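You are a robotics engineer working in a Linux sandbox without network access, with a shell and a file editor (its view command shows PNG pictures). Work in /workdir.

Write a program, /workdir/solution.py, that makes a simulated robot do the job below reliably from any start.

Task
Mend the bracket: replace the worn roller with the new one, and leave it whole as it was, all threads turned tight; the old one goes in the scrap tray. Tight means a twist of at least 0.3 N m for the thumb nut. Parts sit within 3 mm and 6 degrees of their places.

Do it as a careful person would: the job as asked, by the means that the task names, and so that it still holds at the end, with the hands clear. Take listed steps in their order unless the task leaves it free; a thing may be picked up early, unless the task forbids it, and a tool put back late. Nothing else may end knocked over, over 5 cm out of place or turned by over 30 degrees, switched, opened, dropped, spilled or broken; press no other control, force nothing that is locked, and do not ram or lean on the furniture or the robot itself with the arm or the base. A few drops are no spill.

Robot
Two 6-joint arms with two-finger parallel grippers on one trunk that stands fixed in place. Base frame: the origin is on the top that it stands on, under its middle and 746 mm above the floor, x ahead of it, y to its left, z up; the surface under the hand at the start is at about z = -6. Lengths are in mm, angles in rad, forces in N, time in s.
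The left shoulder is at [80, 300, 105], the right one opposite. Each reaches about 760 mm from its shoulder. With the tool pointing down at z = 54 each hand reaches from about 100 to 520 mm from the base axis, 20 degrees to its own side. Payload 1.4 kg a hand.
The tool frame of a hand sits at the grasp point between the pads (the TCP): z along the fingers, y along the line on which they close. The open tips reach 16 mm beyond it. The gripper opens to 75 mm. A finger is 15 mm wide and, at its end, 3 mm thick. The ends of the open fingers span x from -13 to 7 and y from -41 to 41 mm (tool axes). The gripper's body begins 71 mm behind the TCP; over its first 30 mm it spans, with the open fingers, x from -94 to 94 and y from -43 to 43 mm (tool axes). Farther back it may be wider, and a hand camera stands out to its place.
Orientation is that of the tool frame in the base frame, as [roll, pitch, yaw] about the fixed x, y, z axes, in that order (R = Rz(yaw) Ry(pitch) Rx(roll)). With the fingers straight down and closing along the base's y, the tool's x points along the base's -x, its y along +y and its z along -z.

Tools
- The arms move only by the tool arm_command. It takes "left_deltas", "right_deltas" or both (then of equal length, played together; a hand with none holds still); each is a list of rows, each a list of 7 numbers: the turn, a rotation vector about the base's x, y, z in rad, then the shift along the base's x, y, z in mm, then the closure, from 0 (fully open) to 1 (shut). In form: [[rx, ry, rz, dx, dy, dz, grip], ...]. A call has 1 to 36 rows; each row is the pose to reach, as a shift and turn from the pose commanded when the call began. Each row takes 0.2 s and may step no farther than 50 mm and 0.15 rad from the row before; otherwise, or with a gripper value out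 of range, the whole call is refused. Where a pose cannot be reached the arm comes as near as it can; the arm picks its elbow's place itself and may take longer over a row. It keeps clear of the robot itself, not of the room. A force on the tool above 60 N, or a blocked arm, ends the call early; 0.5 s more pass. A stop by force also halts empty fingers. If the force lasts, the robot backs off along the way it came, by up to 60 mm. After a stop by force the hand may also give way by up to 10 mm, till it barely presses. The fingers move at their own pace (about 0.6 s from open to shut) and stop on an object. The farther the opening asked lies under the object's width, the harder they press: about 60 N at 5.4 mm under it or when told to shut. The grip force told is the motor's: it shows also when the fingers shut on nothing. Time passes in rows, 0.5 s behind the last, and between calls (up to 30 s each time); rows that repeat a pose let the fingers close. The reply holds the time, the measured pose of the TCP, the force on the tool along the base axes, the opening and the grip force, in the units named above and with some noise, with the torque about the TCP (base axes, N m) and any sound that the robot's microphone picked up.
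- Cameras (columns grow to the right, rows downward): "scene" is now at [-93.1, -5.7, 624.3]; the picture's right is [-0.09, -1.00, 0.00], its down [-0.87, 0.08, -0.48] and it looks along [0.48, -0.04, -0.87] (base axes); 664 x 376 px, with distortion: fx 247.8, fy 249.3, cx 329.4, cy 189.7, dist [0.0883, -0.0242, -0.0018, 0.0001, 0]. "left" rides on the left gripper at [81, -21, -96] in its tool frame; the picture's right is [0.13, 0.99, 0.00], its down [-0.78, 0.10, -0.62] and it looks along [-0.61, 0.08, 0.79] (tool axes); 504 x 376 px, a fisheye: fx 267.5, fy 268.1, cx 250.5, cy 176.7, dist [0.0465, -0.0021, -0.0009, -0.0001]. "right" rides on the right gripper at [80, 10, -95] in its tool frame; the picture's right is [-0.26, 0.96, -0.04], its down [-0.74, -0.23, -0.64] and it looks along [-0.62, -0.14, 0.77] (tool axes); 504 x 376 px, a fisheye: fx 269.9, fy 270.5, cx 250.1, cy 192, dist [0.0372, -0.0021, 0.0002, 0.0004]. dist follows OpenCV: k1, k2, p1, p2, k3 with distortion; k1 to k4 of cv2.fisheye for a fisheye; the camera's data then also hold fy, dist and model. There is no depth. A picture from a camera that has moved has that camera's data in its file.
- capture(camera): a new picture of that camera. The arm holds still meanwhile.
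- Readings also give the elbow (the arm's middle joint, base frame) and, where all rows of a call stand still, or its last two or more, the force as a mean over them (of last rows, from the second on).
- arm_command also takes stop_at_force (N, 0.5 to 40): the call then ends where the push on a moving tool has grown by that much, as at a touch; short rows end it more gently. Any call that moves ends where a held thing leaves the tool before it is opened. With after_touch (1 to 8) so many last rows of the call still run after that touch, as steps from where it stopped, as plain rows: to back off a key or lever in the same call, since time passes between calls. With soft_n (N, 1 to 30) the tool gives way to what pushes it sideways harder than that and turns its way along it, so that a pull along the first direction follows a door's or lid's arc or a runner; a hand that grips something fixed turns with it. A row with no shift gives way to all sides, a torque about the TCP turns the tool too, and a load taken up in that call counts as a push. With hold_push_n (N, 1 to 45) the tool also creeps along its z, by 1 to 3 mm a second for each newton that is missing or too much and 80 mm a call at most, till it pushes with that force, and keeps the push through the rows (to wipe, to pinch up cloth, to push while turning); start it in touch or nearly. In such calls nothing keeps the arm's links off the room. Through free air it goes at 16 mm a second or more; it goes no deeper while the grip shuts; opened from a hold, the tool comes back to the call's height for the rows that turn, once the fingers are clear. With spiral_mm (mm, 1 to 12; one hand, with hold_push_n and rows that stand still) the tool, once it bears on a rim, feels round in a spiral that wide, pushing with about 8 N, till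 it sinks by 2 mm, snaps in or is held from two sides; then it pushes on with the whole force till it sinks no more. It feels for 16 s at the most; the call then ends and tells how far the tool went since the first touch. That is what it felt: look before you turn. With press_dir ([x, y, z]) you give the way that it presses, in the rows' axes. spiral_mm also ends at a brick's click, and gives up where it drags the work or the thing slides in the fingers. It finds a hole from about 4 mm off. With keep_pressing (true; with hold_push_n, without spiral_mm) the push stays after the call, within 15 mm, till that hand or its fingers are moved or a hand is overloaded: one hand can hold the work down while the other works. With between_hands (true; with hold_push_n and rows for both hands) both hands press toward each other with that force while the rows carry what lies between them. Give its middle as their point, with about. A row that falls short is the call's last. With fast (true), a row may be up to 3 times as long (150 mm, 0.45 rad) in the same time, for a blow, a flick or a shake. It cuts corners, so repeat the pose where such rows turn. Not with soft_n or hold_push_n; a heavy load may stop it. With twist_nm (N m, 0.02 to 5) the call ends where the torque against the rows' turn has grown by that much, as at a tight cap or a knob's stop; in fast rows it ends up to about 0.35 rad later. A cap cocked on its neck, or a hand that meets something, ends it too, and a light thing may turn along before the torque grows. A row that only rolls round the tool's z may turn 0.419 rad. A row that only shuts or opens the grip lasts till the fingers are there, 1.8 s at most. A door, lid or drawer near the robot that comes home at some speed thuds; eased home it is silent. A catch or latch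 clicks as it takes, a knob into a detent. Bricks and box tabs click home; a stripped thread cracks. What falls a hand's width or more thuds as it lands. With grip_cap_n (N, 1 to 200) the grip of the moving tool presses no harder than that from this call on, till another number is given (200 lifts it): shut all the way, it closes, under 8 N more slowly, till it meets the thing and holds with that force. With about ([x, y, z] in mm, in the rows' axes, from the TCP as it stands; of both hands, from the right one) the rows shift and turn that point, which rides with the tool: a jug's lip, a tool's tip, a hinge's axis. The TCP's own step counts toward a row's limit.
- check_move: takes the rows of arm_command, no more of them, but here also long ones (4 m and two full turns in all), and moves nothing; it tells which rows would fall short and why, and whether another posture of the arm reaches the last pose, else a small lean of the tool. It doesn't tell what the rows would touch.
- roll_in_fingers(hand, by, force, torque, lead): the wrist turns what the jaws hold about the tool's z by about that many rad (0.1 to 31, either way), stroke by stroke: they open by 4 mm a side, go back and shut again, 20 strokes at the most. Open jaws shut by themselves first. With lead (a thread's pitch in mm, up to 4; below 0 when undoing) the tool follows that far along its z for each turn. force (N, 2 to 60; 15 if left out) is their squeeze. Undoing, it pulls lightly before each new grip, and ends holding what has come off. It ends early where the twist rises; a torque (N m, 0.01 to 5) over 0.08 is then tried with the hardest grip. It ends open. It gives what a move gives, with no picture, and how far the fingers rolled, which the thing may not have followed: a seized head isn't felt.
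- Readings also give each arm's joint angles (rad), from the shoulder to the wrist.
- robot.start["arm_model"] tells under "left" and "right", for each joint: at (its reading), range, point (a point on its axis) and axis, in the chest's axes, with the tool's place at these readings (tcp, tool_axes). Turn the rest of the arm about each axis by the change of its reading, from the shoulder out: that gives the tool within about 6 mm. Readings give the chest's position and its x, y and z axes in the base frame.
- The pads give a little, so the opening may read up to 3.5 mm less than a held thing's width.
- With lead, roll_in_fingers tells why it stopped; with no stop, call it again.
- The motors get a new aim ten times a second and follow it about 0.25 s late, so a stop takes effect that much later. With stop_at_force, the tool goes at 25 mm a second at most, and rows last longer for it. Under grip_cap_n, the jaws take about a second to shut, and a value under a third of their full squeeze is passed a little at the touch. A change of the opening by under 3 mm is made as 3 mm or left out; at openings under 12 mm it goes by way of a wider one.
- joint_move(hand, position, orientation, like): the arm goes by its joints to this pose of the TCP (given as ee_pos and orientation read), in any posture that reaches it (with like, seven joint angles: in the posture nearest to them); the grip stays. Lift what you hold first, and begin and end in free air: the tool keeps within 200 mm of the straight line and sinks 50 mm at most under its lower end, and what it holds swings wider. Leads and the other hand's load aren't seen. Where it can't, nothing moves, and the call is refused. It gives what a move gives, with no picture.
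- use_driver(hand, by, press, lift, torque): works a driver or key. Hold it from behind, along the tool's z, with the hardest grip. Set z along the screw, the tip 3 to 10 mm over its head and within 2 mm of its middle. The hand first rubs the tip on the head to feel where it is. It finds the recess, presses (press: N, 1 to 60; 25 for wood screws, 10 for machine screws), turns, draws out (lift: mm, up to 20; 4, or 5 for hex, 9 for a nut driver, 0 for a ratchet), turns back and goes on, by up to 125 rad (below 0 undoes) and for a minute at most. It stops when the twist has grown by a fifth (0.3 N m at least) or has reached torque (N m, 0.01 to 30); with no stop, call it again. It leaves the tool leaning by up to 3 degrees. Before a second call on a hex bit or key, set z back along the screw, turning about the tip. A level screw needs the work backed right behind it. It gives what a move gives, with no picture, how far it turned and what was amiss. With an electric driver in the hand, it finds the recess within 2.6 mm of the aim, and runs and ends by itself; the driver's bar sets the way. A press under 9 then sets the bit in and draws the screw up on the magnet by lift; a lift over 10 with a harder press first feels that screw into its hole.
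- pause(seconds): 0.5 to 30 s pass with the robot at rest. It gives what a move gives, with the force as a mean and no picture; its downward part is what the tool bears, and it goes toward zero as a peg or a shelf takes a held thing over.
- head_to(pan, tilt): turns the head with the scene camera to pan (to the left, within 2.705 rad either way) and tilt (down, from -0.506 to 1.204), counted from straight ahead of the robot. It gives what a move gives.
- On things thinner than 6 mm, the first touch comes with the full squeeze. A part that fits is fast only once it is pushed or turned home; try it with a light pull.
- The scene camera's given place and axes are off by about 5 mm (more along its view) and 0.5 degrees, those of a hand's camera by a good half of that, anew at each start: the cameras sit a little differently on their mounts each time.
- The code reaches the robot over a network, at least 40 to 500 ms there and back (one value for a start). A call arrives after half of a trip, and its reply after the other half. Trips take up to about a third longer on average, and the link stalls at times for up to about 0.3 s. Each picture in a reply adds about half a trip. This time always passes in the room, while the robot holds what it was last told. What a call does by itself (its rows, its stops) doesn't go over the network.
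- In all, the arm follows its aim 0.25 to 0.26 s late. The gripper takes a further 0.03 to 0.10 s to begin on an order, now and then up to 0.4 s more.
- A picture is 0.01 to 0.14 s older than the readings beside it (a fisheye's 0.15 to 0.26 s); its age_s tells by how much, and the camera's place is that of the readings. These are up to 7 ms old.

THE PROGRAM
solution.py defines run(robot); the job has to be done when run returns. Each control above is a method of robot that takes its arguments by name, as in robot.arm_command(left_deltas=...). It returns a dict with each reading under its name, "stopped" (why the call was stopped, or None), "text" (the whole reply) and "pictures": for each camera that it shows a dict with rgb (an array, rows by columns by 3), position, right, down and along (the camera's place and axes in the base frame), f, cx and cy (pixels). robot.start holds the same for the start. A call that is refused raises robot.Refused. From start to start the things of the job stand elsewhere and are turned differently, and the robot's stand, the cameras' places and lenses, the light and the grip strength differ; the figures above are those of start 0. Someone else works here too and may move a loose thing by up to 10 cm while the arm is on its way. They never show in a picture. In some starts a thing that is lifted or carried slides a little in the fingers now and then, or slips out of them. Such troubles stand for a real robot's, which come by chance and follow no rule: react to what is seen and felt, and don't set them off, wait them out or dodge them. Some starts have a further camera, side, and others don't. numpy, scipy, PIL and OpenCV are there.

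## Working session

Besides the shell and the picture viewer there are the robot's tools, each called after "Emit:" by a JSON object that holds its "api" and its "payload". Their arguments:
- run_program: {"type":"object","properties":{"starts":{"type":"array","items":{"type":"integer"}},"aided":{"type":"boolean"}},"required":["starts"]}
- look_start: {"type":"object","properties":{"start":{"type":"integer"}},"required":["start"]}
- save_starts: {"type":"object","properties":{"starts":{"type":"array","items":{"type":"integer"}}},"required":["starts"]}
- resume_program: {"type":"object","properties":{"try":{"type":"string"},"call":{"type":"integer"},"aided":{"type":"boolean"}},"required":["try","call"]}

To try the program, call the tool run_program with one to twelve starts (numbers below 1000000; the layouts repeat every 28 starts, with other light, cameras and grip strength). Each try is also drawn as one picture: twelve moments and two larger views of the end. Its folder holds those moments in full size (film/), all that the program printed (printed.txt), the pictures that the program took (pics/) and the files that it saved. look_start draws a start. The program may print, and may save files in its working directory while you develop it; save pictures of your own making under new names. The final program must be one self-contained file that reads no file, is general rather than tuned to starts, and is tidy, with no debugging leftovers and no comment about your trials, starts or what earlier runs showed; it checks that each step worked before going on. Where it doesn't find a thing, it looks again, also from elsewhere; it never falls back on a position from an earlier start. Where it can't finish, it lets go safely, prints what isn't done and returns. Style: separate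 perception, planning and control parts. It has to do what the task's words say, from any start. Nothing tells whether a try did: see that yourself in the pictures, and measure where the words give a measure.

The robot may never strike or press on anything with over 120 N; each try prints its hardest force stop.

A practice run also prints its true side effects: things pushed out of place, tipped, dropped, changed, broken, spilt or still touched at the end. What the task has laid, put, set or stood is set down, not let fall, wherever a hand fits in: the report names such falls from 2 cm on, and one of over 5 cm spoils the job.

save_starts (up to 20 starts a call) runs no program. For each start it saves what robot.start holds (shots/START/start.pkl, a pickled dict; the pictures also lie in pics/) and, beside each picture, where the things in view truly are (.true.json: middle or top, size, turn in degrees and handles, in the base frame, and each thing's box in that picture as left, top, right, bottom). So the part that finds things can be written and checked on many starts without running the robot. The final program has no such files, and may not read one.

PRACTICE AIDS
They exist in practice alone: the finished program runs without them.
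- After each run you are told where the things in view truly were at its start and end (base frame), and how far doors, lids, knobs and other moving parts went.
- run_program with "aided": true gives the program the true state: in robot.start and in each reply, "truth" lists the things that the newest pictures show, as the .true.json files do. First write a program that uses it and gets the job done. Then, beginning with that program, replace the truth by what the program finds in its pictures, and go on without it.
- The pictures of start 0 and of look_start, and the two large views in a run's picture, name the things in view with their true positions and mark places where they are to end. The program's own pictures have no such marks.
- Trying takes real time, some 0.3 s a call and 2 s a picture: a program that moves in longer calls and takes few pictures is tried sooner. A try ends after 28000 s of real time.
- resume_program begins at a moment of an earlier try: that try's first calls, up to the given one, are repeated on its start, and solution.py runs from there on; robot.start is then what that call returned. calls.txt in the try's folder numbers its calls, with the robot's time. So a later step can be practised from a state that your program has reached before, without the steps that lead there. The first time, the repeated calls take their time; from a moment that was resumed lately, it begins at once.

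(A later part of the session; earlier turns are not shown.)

```bash
cd /workdir && wc -l src/*.py && cat tools/build.sh && tools/build.sh && cat src/m_arm.py
```

```text
  100 src/a_geometry.py
  101 src/b_shapes.py
   45 src/c_parts.py
  265 src/d_photo.py
  156 src/e_calib.py
   82 src/f_overhead.py
  215 src/g_scene.py
  238 src/h_plan.py
  199 src/m_arm.py
  535 src/n_job.py
 1936 total
#!/bin/bash
# build.sh [run step [stop]] [extra files via EXTRA]
cd /workdir
{ cat src/*.py; echo; if [ -n "$1" -a "$1" != "-" ]; then echo "RESUME=('$1',$2)"; else echo RESUME=None; fi; echo "STOP=${3:-None}"; cat $EXTRA tools/rec.py; } > solution.py
python -m py_compile solution.py && { [ -n "$1" -a "$1" != "-" ] && grep "== step $2 " runs/$1/trace.txt; true; }
# ======================================================================================
# Control: one arm
# ======================================================================================

class Arm:
    """Moves one hand to true poses and keeps track of what its motors were last told."""

    ROW_SHIFT, ROW_TURN, ROWS = 40.0, 0.14, 36
    JOINT_MARGIN = 0.025
    STIFFNESS = np.array([80.0, 80.0, 80.0, 10.0, 10.0, 5.0])  # N m / rad

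    def __init__(self, robot, side, calibration):
        self.robot, self.side, self.calibration = robot, side, calibration
        self.chain = calibration.chains[side]
        self.foot = self.chain.foot
        self.stated_mount = inv(self.chain.rest_tool) @ stated_pose(robot.start["pictures"][side])
        self._read(robot.start)
        self.aim, self.asked_opening = self.angles, self.opening
        self.goal, self.trim, self.usual_trim = self.tool, np.zeros(6), np.zeros(6)
        self.rest, self.swing_radius = drawn_in(self, 0.0), DRAWN_IN
        self.load, self.sounds, self.other = None, "", None

    def _read(self, reply):
        def reading(name):
            return reply[f"{self.side}_{name}"]
        pose = pose_of(reading("ee_pos"), Rotation.from_euler("xyz", reading("orientation")).as_rotvec())
        coarse = np.array(reading("joint angles"))[JOINTS]
        fine = self.chain.inverse(pose, coarse)
        self.angles = coarse if fine is None else fine
        self.opening, self.text = reading("opening"), reply["text"]
        self.force, self.torque = np.array(reading("ft_force")), np.array(reading("torque"))

    @property
    def tool(self):
        return self.calibration.tool(self.side, self.angles)

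    def picture(self):
        picture = self.robot.capture(camera=self.side)["pictures"][self.side]
        self.angles = self.chain.inverse(stated_pose(picture) @ inv(self.stated_mount), self.angles)
        return picture

    def reach(self, tool):
        """Joint readings for a true tool pose, leant outward about the fingertips as far as the wrist needs."""
        axis = np.cross(along(bearing(tips_of(tool) - self.foot)), UP)
        lean, angles = 0.0, None
        while lean < 1.3:
            angles = self.calibration.angles_for(self.side, turned(tool, axis * lean, tips_of(tool)), angles)
            excess = 0.3 if angles is None else angles[3] - self.chain.limits[3, 1] + self.JOINT_MARGIN
            if excess < 0.003:
                return angles
            lean += excess / 3
        raise Trouble("a pose is out of the arm's reach")

    def misfit(self, tool):
        """By how much a pose would take a joint too near to its limit."""
        angles = self.calibration.angles_for(self.side, tool)
        return 9.0 if angles is None else max(0.0, 2 * self.JOINT_MARGIN - self.chain.slack(angles))

    def may_go(self, *tools):
        """Whether the robot takes these poses to be clear of itself."""
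        rows = self._rows([self.reach(tool) for tool in tools])
        return "every row is in reach" in self.robot.check_move(**rows)["text"]

    def balls(self, tool=None, opening=None):
        """Centres and radii of balls that cover the hand and the arm, as they are or with the tool at a pose."""
        angles = self.angles if tool is None else self.reach(tool)
        centres, radii = hand_balls(opening or self.opening, self.calibration.mounts[self.side])
        pivots = self.chain.forward(angles)[1]
        links = np.vstack([np.linspace(a, b, 9) for a, b in zip(pivots[:3], pivots[1:])])
        return (np.vstack([apply(self.calibration.tool(self.side, angles), centres), links]),
                np.r_[radii, np.full(len(links), 42.0)])

    def _rows(self, steps):
        origin = self.chain.forward(self.aim)[0]
        closure = float(np.clip(1 - self.asked_opening / FULL_OPENING, 0, 1))
        poses = [self.chain.forward(angles)[0] for angles in steps]
        return {f"{self.side}_deltas": [np.r_[turn_between(origin, pose), (pose - origin)[:3, 3], closure].tolist()
                                        for pose in poses]}

    def play(self, stops, **options):
        """Goes through a list of joint readings, a row or more for each. Tells whether a twist ended it."""
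        steps, pace = [self.aim], 2.2 if options.get("fast") else 1
        for angles in stops:
            for count in itertools.count(1):
                between = np.linspace(steps[-1], angles, count + 1)
                poses = [self.chain.forward(a)[0] for a in between]
                moves = np.array([six_of(inv(a) @ b) for a, b in zip(poses, poses[1:])]).reshape(-1, 2, 3)
                if (norm(moves, axis=2) / pace <= [self.ROW_SHIFT, self.ROW_TURN]).all():
                    break
            steps += list(between[1:])
        for first in range(1, len(steps), self.ROWS):
            batch = steps[first:first + self.ROWS]
            reply = self.robot.arm_command(**self._rows(batch), **options)
            self._read(reply)
            self.other._read(reply)
            if reply["stopped"]:  # a stop leaves both hands commanded to where they are
                self.other.aim = self.other.angles
            self.sounds += "".join(line for line in self.text.splitlines() if line.startswith("heard"))
            self.calibration.arm_moved(self.side)
            cut = reply["stopped"] or "out of reach" * ("out of reach" in self.text)
            self.aim = self.angles if cut else batch[-1]
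            if cut:
                self.goal = self.tool
            if self.load and ("left the tool" in cut or self.opening < self.load.kind.width * self.calibration.size - 7):
                raise Trouble(f"the {self.let_go().name} slipped out of the fingers")
            if cut:
                if "twist" in cut or "torque" in cut:
                    return True
                raise Trouble(f"the {self.side} arm was cut short: {cut}")
        return False

    def follow(self, tools, opening=None, **options):
        self.asked_opening = self.asked_opening if opening is None else opening
        stops = [self.reach(pose_of(self.trim[:3]) @ turned(tool, self.trim[3:], tips_of(tool))) for tool in tools]
        self.goal = tools[-1]
        return self.play(stops, **options)

    @staticmethod
    def line(start, end, step):
        shift, turn = tips_of(end) - tips_of(start), turn_between(start, end)
        count = int(max(norm(shift) / step, norm(turn) / 0.12)) + 1
        return [pose_of(shift * share) @ turned(start, turn * share, tips_of(start))
                for share in np.linspace(0, 1, count + 1)[1:]]

    def arc(self, start, end):
        """A way round the arm's foot, drawn in for a wide swing, that keeps the wrist's roll in its range."""
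        def polar(tool):
            tips = tips_of(tool) - self.foot
            swing, heading = bearing(tips), heading_of(tool)
            slant = rotation(-UP * swing) @ turn_between(hand_pose(tips, heading), tool)
            return np.r_[norm(tips[:2]), swing, tips[2], wrap(heading - swing), slant]
        corners = [polar(start), polar(end)]
        if abs(corners[1][1] - corners[0][1]) > 0.45:
            radius = max(self.swing_radius, 240 * bool(self.load and not self.load.kind.is_round))
            corners[1:1] = [np.r_[min(corner[0], radius), corner[1:4], corner[4:] / 3] for corner in corners]
        tools = []
        for first, last in zip(corners, corners[1:]):
            change = last - first
            count = np.ceil(max(norm(change[:3] * [1, max(first[0], last[0]), 1]) / 28,
                                norm([change[1] + change[3], *change[4:]]) / 0.125))
            for radius, swing, height, roll, *slant in np.linspace(first, last, int(count) + 1)[1:]:
                tips = self.foot + along(swing) * radius + UP * height
                tools.append(turned(hand_pose(tips, swing + roll), rotation(UP * swing) @ slant, tips))
        return tools

    def move(self, tool, step=10.0, opening=None):
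        """Goes straight to a pose, by about step mm a row."""
        self.trim = (self.trim + self.usual_trim) / 2
        self.follow(self.line(self.goal, tool, step), opening)

    def overhead(self, tool):
        """The pose straight above this one at which the hand and its load pass over the bracket."""
        lowest = tips_of(tool)[2] if not self.load else min(tips_of(tool)[2], (tool @ self.load.grip)[2, 3])
        return raised(tool, max(0.0, CARRY - lowest))

    def travel(self, tool, opening=None):
        """Goes up, across and down to a pose."""
        up, over = self.overhead(self.goal), self.overhead(tool)
        if opening is not None and (up - self.goal)[2, 3] > 30:
            self.move(up, 20)
        self.trim = self.usual_trim
        self.follow(self.line(self.goal, up, 20) + self.arc(up, over) + self.line(over, tool, 18) + [tool], opening)
        self.settle(8.0)

    def settle(self, tolerance, lever=0.0):
        """Trims the command till the hand rests near its goal. A lever makes its attitude count as well."""
        goal = self.calibration.tool(self.side, self.reach(self.goal))
        limit = np.array([4, 4, 6, 0.02, 0.02, 0.02])
        for last in (False, False, False, True):
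            miss = np.r_[tips_of(goal) - tips_of(self.tool), turn_between(self.tool, goal)]
            self.usual_trim = 0.8 * self.usual_trim + 0.2 * np.clip(self.trim + miss, -limit, limit)
            if last or norm(miss * [1, 1, 0.8, lever / 3, lever / 3, lever]) < tolerance:
                break
            self.trim = np.clip(self.trim + 0.7 * miss, -2 * limit, 2 * limit)
            self.follow([self.goal])
        if norm(miss[:3]) > 10:
            self.goal = self.tool
            raise Trouble(f"something is in the {self.side} hand's way")

    def lead_for(self, force, torque=(0, 0, 0)):
        """How far the motors' aim must lead the soft joints for the fingertips to exert a force and a torque."""
        tool, pivots, axes = self.chain.forward(self.angles)
        return (axes * (np.cross(tips_of(tool) - pivots, force) / 1000 + torque)).sum(1) / self.STIFFNESS

    def shut(self, squeeze):
        self.asked_opening = 0.0
        self.play([self.aim], grip_cap_n=squeeze)

    def open(self, opening):
        self.asked_opening = opening
        self.play([self.aim])

    def let_go(self):
        part, self.load = self.load, None
        part.holder = None
        self.open(part.kind.width + 12)
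        return part
```

```bash
cd /workdir && cat src/n_job.py
```

```text
# ======================================================================================
# Control: handling the parts
# ======================================================================================

class Handler:
    """Finds, picks up, lays down, takes off and fits single parts."""

    def __init__(self, robot):
        calibration = Calibration(robot.start)
        self.arms = [Arm(robot, side, calibration) for side in ("right", "left")]
        self.worker, self.helper = self.arms
        self.worker.other, self.helper.other = self.helper, self.worker
        self.scene = Scene(robot, calibration, self.arms)
        self.planner = Planner(self.scene)
        self.holding = False

    def go_to_rest(self, arm):
        if norm(arm.goal - arm.rest) > 1:
            arm.travel(arm.rest, None if arm.load else FULL_OPENING)

    def make_way(self, arm):
        """Takes the other arm back to its rest, unless it holds the plate."""
        if not self.holding:
            self.go_to_rest(arm.other)

    def look_around(self):
        """Photos from the fixed cameras, then from each hand in turn, near and far."""
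        yield from map(self.scene.chart_table, self.scene.fixed_photos())
        for radius, arm in itertools.product((DRAWN_IN, 315), (self.worker, self.helper)):
            self.make_way(arm)
            for tool in self.planner.table_views(arm, radius):
                arm.travel(tool, None if arm.load else FULL_OPENING)
                yield self.scene.chart_table(self.scene.photo(arm))
            yield from map(self.scene.chart_table, self.scene.fixed_photos())

    def look_at_bracket(self, arm):
        photo = self.scene.look_at_bracket(arm)
        if not photo:
            any(map(self.scene.follow_bracket, self.scene.fixed_photos()))
            raise Trouble("the bracket isn't where it was")
        return photo

    def hover(self, arm, aim, opening=None):
        """Goes to a pose that aim() gives by the bracket's place, till a look confirms that place."""
        for _ in range(4):
            arm.travel(aim(), opening)
            photo = self.look_at_bracket(arm)
            if norm(tips_of(aim()) - tips_of(arm.tool)) < 10:
                break
        return photo

    def look_at_post(self, part):
        """Notes how high a part stands on its post, if it is there."""
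        arm, scene = self.worker, self.scene
        self.make_way(arm)
        grasp, part.rise = self.planner.post_grasp(arm, part), part.rise or UNSEATED
        photo = self.hover(arm, lambda: arm.overhead(scene.seat(part) @ grasp), FULL_OPENING)
        rise = scene.height_over_seat(part, photo, part.rise)
        part.rise = None if rise is None else rise * (rise > 1.8)

    def search(self, part):
        """Finds a part whose place isn't known."""
        part.pose = None
        if not any(self.scene.spot(part, photo) for photo in self.look_around()):
            part.decoys.clear()
            raise Trouble(f"the {part.name} can't be found")

    def grip(self, arm, part, squeeze=None):
        """Shuts the fingers on a part and notes how it sits in them."""
        kind, size, pose = part.kind, self.scene.size, self.scene.pose(part)
        arm.shut(squeeze or kind.squeeze)
        tool, point = arm.tool, kind.grip_point * size
        depth = apply(inv(pose), tips_of(tool))[2]
        too_deep = part.rise is not None and depth < 0.5
        if too_deep or depth > kind.solids[0].profile[-1, 1] * size - 1.8 or not -5 < arm.opening - kind.width * size < 2.5:
            part.pose = part.rise = None
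            arm.open(kind.width + 14)
            raise Trouble(f"the fingers missed the {part.name}")
        heading = heading_of(tool)
        turn = 0.0 if kind.is_round or np.cos(heading - yaw_of(pose)) > 0 else np.pi
        part.grip = part.first_grip = inv(hand_pose(point, turn, np.arcsin(tool[:3, 2] @ along(heading))))
        part.grip[:3, 3] += (apply(inv(tool) @ pose, point) - apply(part.grip, point)) * [1, 0, 1]
        part.grip_doubt = spread(1.0, 0.3, 0.5, 0.005, 0.008, 1e-4 if kind.is_round else 0.006)
        part.holder, part.pose, part.rise, arm.load = arm, None, None, part

    def release(self, part, pose=None, rise=None):
        part.pose, part.rise = pose, rise
        part.holder.let_go()

    def pick_up(self, arm, part, leans, onward=None):
        """Picks up a loose part, following it if it has been moved. False if no such grasp reaches it."""
        scene, kind = self.scene, part.kind
        for _ in range(6):
            if part.pose is None:
                self.search(part)
            self.make_way(arm)
            grasp = self.planner.table_grasp(arm, part, leans, onward)
            if grasp is None:
                return False
            planned = part.pose
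            arm.travel(raised(planned @ grasp, 70), FULL_OPENING)
            if not scene.spot(part, scene.photo(arm)):
                part.decoys.append(planned[:3, 3])
                part.pose = None
            elif norm((part.pose - planned)[:3, 3]) < 8:
                planned = part.pose
                arm.move(raised(planned @ grasp, kind.solids[0].profile[-1, 1] - kind.grip_point[2] + 8), 15)
                arm.settle(2.0)
                if scene.spot(part, scene.photo(arm)) and norm((part.pose - planned)[:3, 3]) < 6:
                    arm.move(part.pose @ inv(planned) @ arm.goal, opening=kind.width + 14)
                    arm.move(part.pose @ grasp, 5)
                    arm.settle(1.0)
                    self.grip(arm, part)
                    arm.move(raised(arm.goal, 20), 7)
                    return True
        raise Trouble(f"the {part.name} isn't where it was seen")

    def set_down(self, part, pose):
        """Lowers a held part till it bears on what is under the pose, lets it go and sees that it stays."""
        arm, scene = part.holder, self.scene
        arm.move(raised(pose, 18) @ inv(part.grip), 18)
        scene.gauge(part, scene.photo(arm))
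        arm.move(raised(pose, 7) @ inv(part.grip), 6)
        arm.settle(2.0)
        for depth in (4, 7, 10):
            arm.move(raised(pose, -depth) @ inv(part.grip), 3)
            if scene.pose(part)[2, 3] > pose[2, 3] - depth + 1.5:
                break
        rest = scene.pose(part)
        arm.move(raised(arm.goal, 2))
        self.release(part, flat_pose(*rest[:2, 3], yaw_of(rest), rest[2, 3]))
        arm.move(raised(arm.goal, 45), 12)

    def lay_aside(self, part, taker=None):
        """Sets a held part down on a free place of the table."""
        arm, scene = part.holder, self.scene
        for _ in range(5):
            pose = self.planner.parking(arm, part, taker or arm, None if taker else self.helper)
            arm.travel(arm.overhead(pose @ inv(part.grip)))
            if scene.is_free(part.kind, pose, scene.photo(arm)):
                self.set_down(part, pose)
                if not scene.spot(part, scene.photo(arm)):
                    part.pose = None
                    raise Trouble(f"the {part.name} didn't stay where it was put")
                return
        raise Trouble(f"there is no free place for the {part.name}")

    def fetch(self, arm, part, onward):
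        """Gets a loose part into an arm's fingers, by way of a nearer place on the table if need be."""
        for _ in range(3):
            if part.holder is arm and self.planner.setting(arm, part.kind, inv(part.grip), onward)[1] < 0.15:
                return
            if part.holder:
                self.lay_aside(part, arm)
            if self.pick_up(arm, part, SMALL_LEANS, onward):
                return
            if not any(self.pick_up(hand, part, ALL_LEANS)
                       for hand in sorted(self.arms, key=lambda hand: norm(part.pose[:3, 3] - hand.foot))):
                break
            self.lay_aside(part, arm)
        if not part.holder:
            part.decoys.append(part.pose[:3, 3])
            part.pose = None
        raise Trouble(f"the {part.name} is out of reach")

    def reach_down_to(self, part, grasp):
        """Puts the worker's open fingers round a part that is on its post."""
        arm, scene = self.worker, self.scene
        self.hover(arm, lambda: scene.on_bracket(part.post, HOVER) @ grasp, part.kind.width + 14)
        arm.move(scene.on_bracket(part.post, HOVER) @ grasp)
        arm.settle(2.5)
        arm.move(scene.pose(part) @ grasp, 8)
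        arm.settle(1.0)

    def height_of(self, part):
        """The height of a held part's underside at its higher hole, in the bracket's nominal size."""
        holes = [(x * self.scene.size, 0, 0) for x in part.kind.holes]
        return apply(self.scene.pose(part), holes)[:, 2].max() / self.scene.size

    def wiggle(self, part, sideways, down=0.0):
        """Pushes a held part round in circles, and swings a long one, so that it finds its way past an edge."""
        arm, twist = part.holder, sideways * np.ptp(part.kind.holes) / 2500
        centre = arm.aim + arm.lead_for(-UP * down)
        arm.play([centre + arm.lead_for(along(angle) * sideways, UP * twist * np.sin(angle * 0.75))
                  for angle in np.arange(16) * np.pi / 4] + [centre])

    def draw_off(self, part):
        """Draws a held part straight up off its post, without lifting the bracket along."""
        arm, size = part.holder, self.scene.size
        for _ in range(16):
            height = self.height_of(part)
            if height > POST_TOP + 3:
                return
            lag = (arm.goal @ part.grip)[2, 3] - height * size
            arm.move(raised(arm.goal, 15 - lag), 4)
            if self.height_of(part) < height + 4:
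                self.wiggle(part, 1.0)
        raise Trouble(f"the {part.name} sticks on its post")

    def take_off(self, part):
        self.make_way(self.worker)
        self.reach_down_to(part, self.planner.post_grasp(self.worker, part))
        self.grip(self.worker, part)
        self.draw_off(part)

    def line_up(self, part):
        """Brings a held part just over its post."""
        arm, scene = part.holder, self.scene
        self.make_way(arm)
        over = scene.on_bracket(part.post, HOVER)
        spin = inv(over) @ self.planner.setting(arm, part.kind, inv(part.grip), over, 1.0)[0]

        def aim(height=HOVER):
            return scene.on_bracket(part.post, height) @ spin @ inv(part.grip)
        if not scene.gauge(part, self.hover(arm, lambda: aim(HOVER + 8))):
            self.lay_aside(part)
            raise Trouble(f"the {part.name} sits askew in the fingers")
        arm.move(aim(), 4)
        scene.gauge(part, self.look_at_bracket(arm))
        arm.move(aim(POST_TOP + 3), 2)
        arm.settle(0.9, np.ptp(part.kind.holes) / 2)

    def slide_down(self, part, floor):
        """Slides a held part down its post to about the floor, working it past the edges on the way."""
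        arm, size = part.holder, self.scene.size

        def push_to(height, below):
            """Lowers the part to a height and pushes on lightly. Tells whether it gets below the other height."""
            goal = raised(arm.goal, height * size - (arm.goal @ part.grip)[2, 3])
            if self.height_of(part) > height + 10:
                arm.move(raised(goal, 5), 5)
            arm.move(goal, 2)
            arm.play([arm.aim + arm.lead_for(-UP * force) for force in (0.7, 1.4, 2.0)])
            for sideways in (1.0, 1.5, 2.0, 2.5, 3.0):
                if self.height_of(part) < below:
                    break
                self.wiggle(part, sideways, 0.2)
            return self.height_of(part) < below
        for edge in (POST_TOP, PIN_TOP if part.kind is IDLER else SHANK_TOP):
            if floor < edge < self.height_of(part) + 2 and not push_to(edge - 1.5, edge - 2.7):
                self.draw_off(part)
                raise Trouble(f"the {part.name} caught on its post")
        push_to(floor - 1, floor + 2.5)
        arm.move(raised(arm.goal, -1.5))

    def touch_plate(self, part):
        """Sets the helper's fingertips on the plate. Returns a way to work on the part that stays free."""
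        helper, scene = self.helper, self.scene
        back = inv(scene.calibration.bracket)

        def now(tool, height=0.0):
            return raised(scene.calibration.bracket @ back @ tool, height)
        holds = list(itertools.islice(self.planner.holds(self.worker, helper, part), 0, 30, 10))
        for way, self.worker.rest, tools, press in holds:
            self.make_way(helper)
            self.hover(helper, lambda: now(press, CARRY), FULL_OPENING)
            helper.move(now(press, CARRY), opening=PRESS_OPENING)
            helper.move(now(press, 25), 15)
            scene.look_at_bracket(helper)
            helper.move(now(press, 8), 6)
            helper.settle(2.0)
            if self.worker.may_go(*map(now, tools)):
                helper.move(now(press, -3), 3)
                return way
        raise Trouble("the plate can't be held down")

    def bear_down(self):
        helper = self.helper
        helper.play([helper.aim + helper.lead_for(-UP * force) for force in np.linspace(0, HOLDING_FORCE, 9)])

    @contextlib.contextmanager
    def plate_held(self, part):
        """Has the helper press the plate down while the worker is at a part, and gives the way to work on it."""
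        way, helper = self.touch_plate(part), self.helper
        self.bear_down()
        self.holding = True
        try:
            yield way
        finally:
            self.holding = False
            self.get_clear(self.worker)
            self.go_to_rest(self.worker)
            self.ease_off(helper)
            self.go_to_rest(helper)

    def get_clear(self, arm):
        """Lets go of a held part that is still on its post."""
        part = arm.load
        if part and self.height_of(part) < POST_TOP - 2 and self.scene.over_plate(tips_of(arm.tool)):
            self.release(part, rise=max(UNSEATED, self.height_of(part) - SEATS[NUT]) if part.kind is NUT else UNSEATED)

    def ease_off(self, arm):
        """Takes a push or a pull away by degrees."""
        arm.play(np.linspace(arm.aim, arm.reach(arm.goal), 7)[1:])

    def pull_off_ring(self, ring):
        """Pulls the ring off its tight seat while the helper holds the plate down."""
        arm = self.worker
        with self.plate_held(ring) as grasp:
            self.reach_down_to(ring, grasp)
            self.grip(arm, ring)
            unloaded, height = arm.aim, self.height_of(ring)
            for force in np.arange(3, 32, 2):
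                arm.play([unloaded + arm.lead_for(UP * (force - less)) for less in (1, 0)])
                if self.height_of(ring) > height + 5:
                    break
            arm.goal = raised(arm.goal, (self.height_of(ring) - height) * self.scene.size)
            self.draw_off(ring)

    def press_on_ring(self, ring):
        """Pushes the ring home with the fingertips on its top, astride the post."""
        arm = self.worker
        top = self.scene.on_bracket(ring.post, SEATS[RING] + RING.height)[:3, 3]
        touch = pose_of(top - tips_of(arm.goal)) @ arm.goal
        arm.move(raised(touch, 9))
        arm.open(17.0)
        arm.settle(1.0)
        arm.move(raised(touch, -2), 4)
        unloaded = arm.aim
        for force in np.arange(3, 53, 3):
            if "snap" in arm.sounds:
                break
            arm.play([unloaded + arm.lead_for(-UP * (force - less)) for less in (1.5, 0)])
        self.ease_off(arm)
        arm.move(raised(touch, 9))
        arm.open(RING.width + 12)
        if "snap" not in arm.sounds:
            raise Trouble("the retaining ring doesn't snap on")

    def turn_nut(self, nut, angle, step=0.13, lift=0.0, **options):
        """Turns the worker's hand about a nut's post, following the thread if it holds the nut."""
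        arm, axis = self.worker, self.scene.seat(nut)[:3, 3]
        climb = THREAD_PITCH * self.scene.size / (2 * np.pi) if arm.load else 0.0
        tools = [raised(turned(arm.goal, UP * a, axis), climb * a) for a in np.linspace(0, angle, int(abs(angle) / step) + 2)]
        return arm.follow(tools[1:] + [raised(tools[-1], lift)], **options)

    def regrip_nut(self, nut, rise, heading, lean, squeeze):
        """Lets a nut go, turns the hand back to a heading and grips it anew."""
        arm, scene = self.worker, self.scene
        self.release(nut, rise=rise)
        facing = bearing(scene.seat(nut)[:3, 3] - arm.foot)
        self.turn_nut(nut, wrap(heading - facing) - wrap(heading_of(arm.goal) - facing), 0.28, fast=True)
        self.look_at_bracket(arm)
        arm.move(scene.pose(nut) @ self.planner.grasp_of(NUT, heading - yaw_of(scene.pose(nut)), lean))
        arm.settle(1.5)
        self.grip(arm, nut, squeeze)

    def unscrew(self, nut):
        """Undoes a nut stroke by stroke till it follows a light pull."""
        arm, scene, rise = self.worker, self.scene, nut.rise
        with self.plate_held(nut) as (lean, sweep):
            start = bearing(scene.seat(nut)[:3, 3] - arm.foot) - sweep
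            self.reach_down_to(nut, self.planner.grasp_of(NUT, start - yaw_of(scene.seat(nut)), lean))
            self.grip(arm, nut, 55)
            for stroke in range(int(25 / sweep)):
                height = self.height_of(nut)
                self.turn_nut(nut, 2 * sweep, 0.13 if stroke else 0.06, lift=7.5)
                if self.height_of(nut) > height + 3.3:
                    return self.draw_off(nut)
                arm.move(raised(arm.goal, -7.5))
                rise = min(rise + THREAD_PITCH * scene.size * sweep / np.pi, THREAD_LENGTH)
                self.regrip_nut(nut, rise, start, lean, NUT.squeeze)
            raise Trouble("a thumb nut doesn't come off")

    def screw_on(self, nut, lean, sweep):
        """Runs a held nut down its thread, slowly near the end, and tightens it."""
        arm, scene = self.worker, self.scene
        facing = bearing(scene.seat(nut)[:3, 3] - arm.foot)
        climb = THREAD_PITCH * scene.size / (2 * np.pi)
        rise, drag = min(self.height_of(nut) - SEATS[NUT], THREAD_LENGTH) * scene.size, [0.05]
        for _ in range(int(25 / sweep)):
            angle = -sweep - wrap(heading_of(arm.goal) - facing)
            rise = max(rise + climb * angle, UNSEATED)
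            if self.turn_nut(nut, angle, 0.13 if rise > 1.2 else 0.07, twist_nm=0.2):
                self.bear_down()
                self.regrip_nut(nut, rise, facing + 0.6, lean, 60)
                if self.tighten(nut, np.median(drag)):
                    return self.release(nut, rise=UNSEATED)
            drag.append(arm.torque[2])
            self.regrip_nut(nut, rise, facing + sweep, lean, NUT.squeeze)
        raise Trouble("a thumb nut doesn't get tight")

    def tighten(self, nut, drag):
        """Twists a held nut till it resists with the wanted torque beyond the wrist's own drag."""
        arm, felt = self.worker, [0.0, 0.0]
        for _ in range(40):
            self.turn_nut(nut, -0.03)
            felt.append(arm.torque[2] - drag)
            if np.mean(felt[-3:]) > NUT_TORQUE:
                return True
        return False


# ======================================================================================
# Control: the job
# ======================================================================================

HOLDING_FORCE = 16.0
NUT_TORQUE = 0.48
ATTEMPTS = 4


class Job(Handler):
    """The steps of the repair. Each can be begun again from whatever state a mishap has left."""

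    def get_bearings(self):
        scene = self.scene
        start_photos = list(scene.fixed_photos(scene.robot.start["pictures"]))
        if not any(map(scene.find_bracket, itertools.chain(start_photos, self.look_around()))):
            raise Trouble("the bracket can't be found")
        self.worker, self.helper = self.planner.worker_and_helper()
        self.make_way(self.worker)
        photos = []
        for tool in self.planner.bracket_views(self.worker):
            self.worker.travel(tool, FULL_OPENING)
            photos += filter(None, [scene.look_at_bracket(self.worker, (0.01, 15, 50))])
        if len(photos) < 3:
            raise Trouble("the hand camera doesn't show the bracket")
        self.post = scene.name_rollers(photos)
        photos = list(map(scene.chart_table, photos + start_photos))
        photos += itertools.islice(self.look_around(), 3 + 2 * len(scene.fixed_cameras))
        scene.tray = next((tray for tray in map(find_tray, photos[::-1]) if tray is not None), None)
        roller = scene.parts[ROLLER, self.post]
        if not any(scene.spot(roller, photo) for photo in photos[::-1]):
            self.search(roller)
        for arm in self.arms:
            arm.swing_radius = self.planner.swing_radius(arm)

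    def track_down(self, part):
        """Finds a part that has got lost: it may be on its post."""
        if self.scene.pose(part) is None:
            self.look_at_post(part)
        if self.scene.pose(part) is None:
            self.search(part)

    def remove(self, part, taker=None):
        self.track_down(part)
        if part.rise is not None:
            {NUT: self.unscrew, RING: self.pull_off_ring}.get(part.kind, self.take_off)(part)
        elif not part.holder:
            self.fetch(self.worker, part, self.scene.on_bracket(part.post, HOVER))
        self.lay_aside(part, taker)

    def put_on_post(self, part):
        """Gets a part, that is held or already on its post, as far down as it slides."""
        if part.holder:
            self.line_up(part)
        else:
            self.reach_down_to(part, self.planner.post_grasp(self.worker, part))
            self.grip(self.worker, part)
        self.slide_down(part, SEATS[part.kind] + THREAD_LENGTH * (part.kind is NUT))

    def install(self, part):
        self.track_down(part)
        if part.rise is None:
            self.fetch(self.worker, part, self.scene.on_bracket(part.post, HOVER))
            self.worker.sounds = ""
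        if part.kind is NUT:
            with self.plate_held(part) as strokes:
                self.put_on_post(part)
                self.screw_on(part, *strokes)
        else:
            self.put_on_post(part)
            self.release(part, rise=UNSEATED)
        if part.kind is RING:
            self.press_on_ring(part)
        self.look_at_post(part)
        if not part.seated:
            raise Trouble(f"the {part.name} isn't on its seat")

    def locate_tray(self):
        self.scene.tray = next((tray for tray in map(find_tray, self.look_around()) if tray is not None), None)
        if self.scene.tray is None:
            raise Trouble("the scrap tray can't be found")

    def scrap(self, part):
        scene = self.scene
        if scene.tray is None:
            self.locate_tray()
        arm = min(self.arms, key=lambda arm: norm(scene.tray[:3, 3] - arm.foot))
        self.track_down(part)
        if part.rise is not None:
            self.take_off(part)
        self.fetch(arm, part, raised(scene.tray, TRAY_FLOOR))
        for _ in range(3):
            pose = self.planner.setting(arm, part.kind, inv(part.grip), raised(scene.tray, TRAY_FLOOR))[0]
            arm.travel(arm.overhead(pose @ inv(part.grip)))
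            if scene.spot_tray(scene.photo(arm)) and norm((scene.tray - pose)[:2, 3]) < 25:
                pose[:2, 3] = scene.tray[:2, 3]
                arm.move(arm.overhead(pose @ inv(part.grip)))
                return self.set_down(part, pose)
            self.go_to_rest(arm)
            self.locate_tray()
        raise Trouble("the scrap tray isn't where it was seen")

    def withdraw(self):
        for arm in self.arms:
            self.go_to_rest(arm)

    def steps(self):
        """What is to be done after a first look: pairs of words and an action."""
        parts = self.scene.parts
        stack = [parts[kind, post] for kind in (NUT, BUSH) for post in (-POST_X, POST_X)]
        stack += [parts[IDLER, 0], parts[BRACE, 0], parts[SPACER, self.post], parts[RING, self.post]]
        steps = [(f"take off the {part.name}", functools.partial(self.remove, part)) for part in stack]
        steps += [("put the worn roller in the scrap tray", functools.partial(self.scrap, parts[WORN_ROLLER, self.post]))]
        steps += [(f"fit the {part.name}", functools.partial(self.install, part))
                  for part in [parts[ROLLER, self.post]] + stack[::-1]]
        return steps + [("take the hands clear", self.withdraw)]

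    def attempt(self, words, action):
        for _ in range(ATTEMPTS):
            try:
                action()
                return True
            except (Trouble, self.scene.robot.Refused) as trouble:
                print(f"While trying to {words}: {trouble}")
        return False

    def give_up(self, undone):
        print("Not done:", "; ".join(undone))
        for arm in self.arms:
            self.attempt("lay down what is held", lambda: arm.load and self.lay_aside(arm.load))
        self.attempt("take the hands clear", self.withdraw)


def run(robot):
    job = Job(robot)
    if not job.attempt("find the things", job.get_bearings):
        return job.give_up(["the whole repair"])
    steps = job.steps()
    for number, (words, action) in enumerate(steps):
        if not job.attempt(words, action):
            return job.give_up([words for words, _ in steps[number:]])
    print("The roller is replaced and both thumb nuts are tight.")
```

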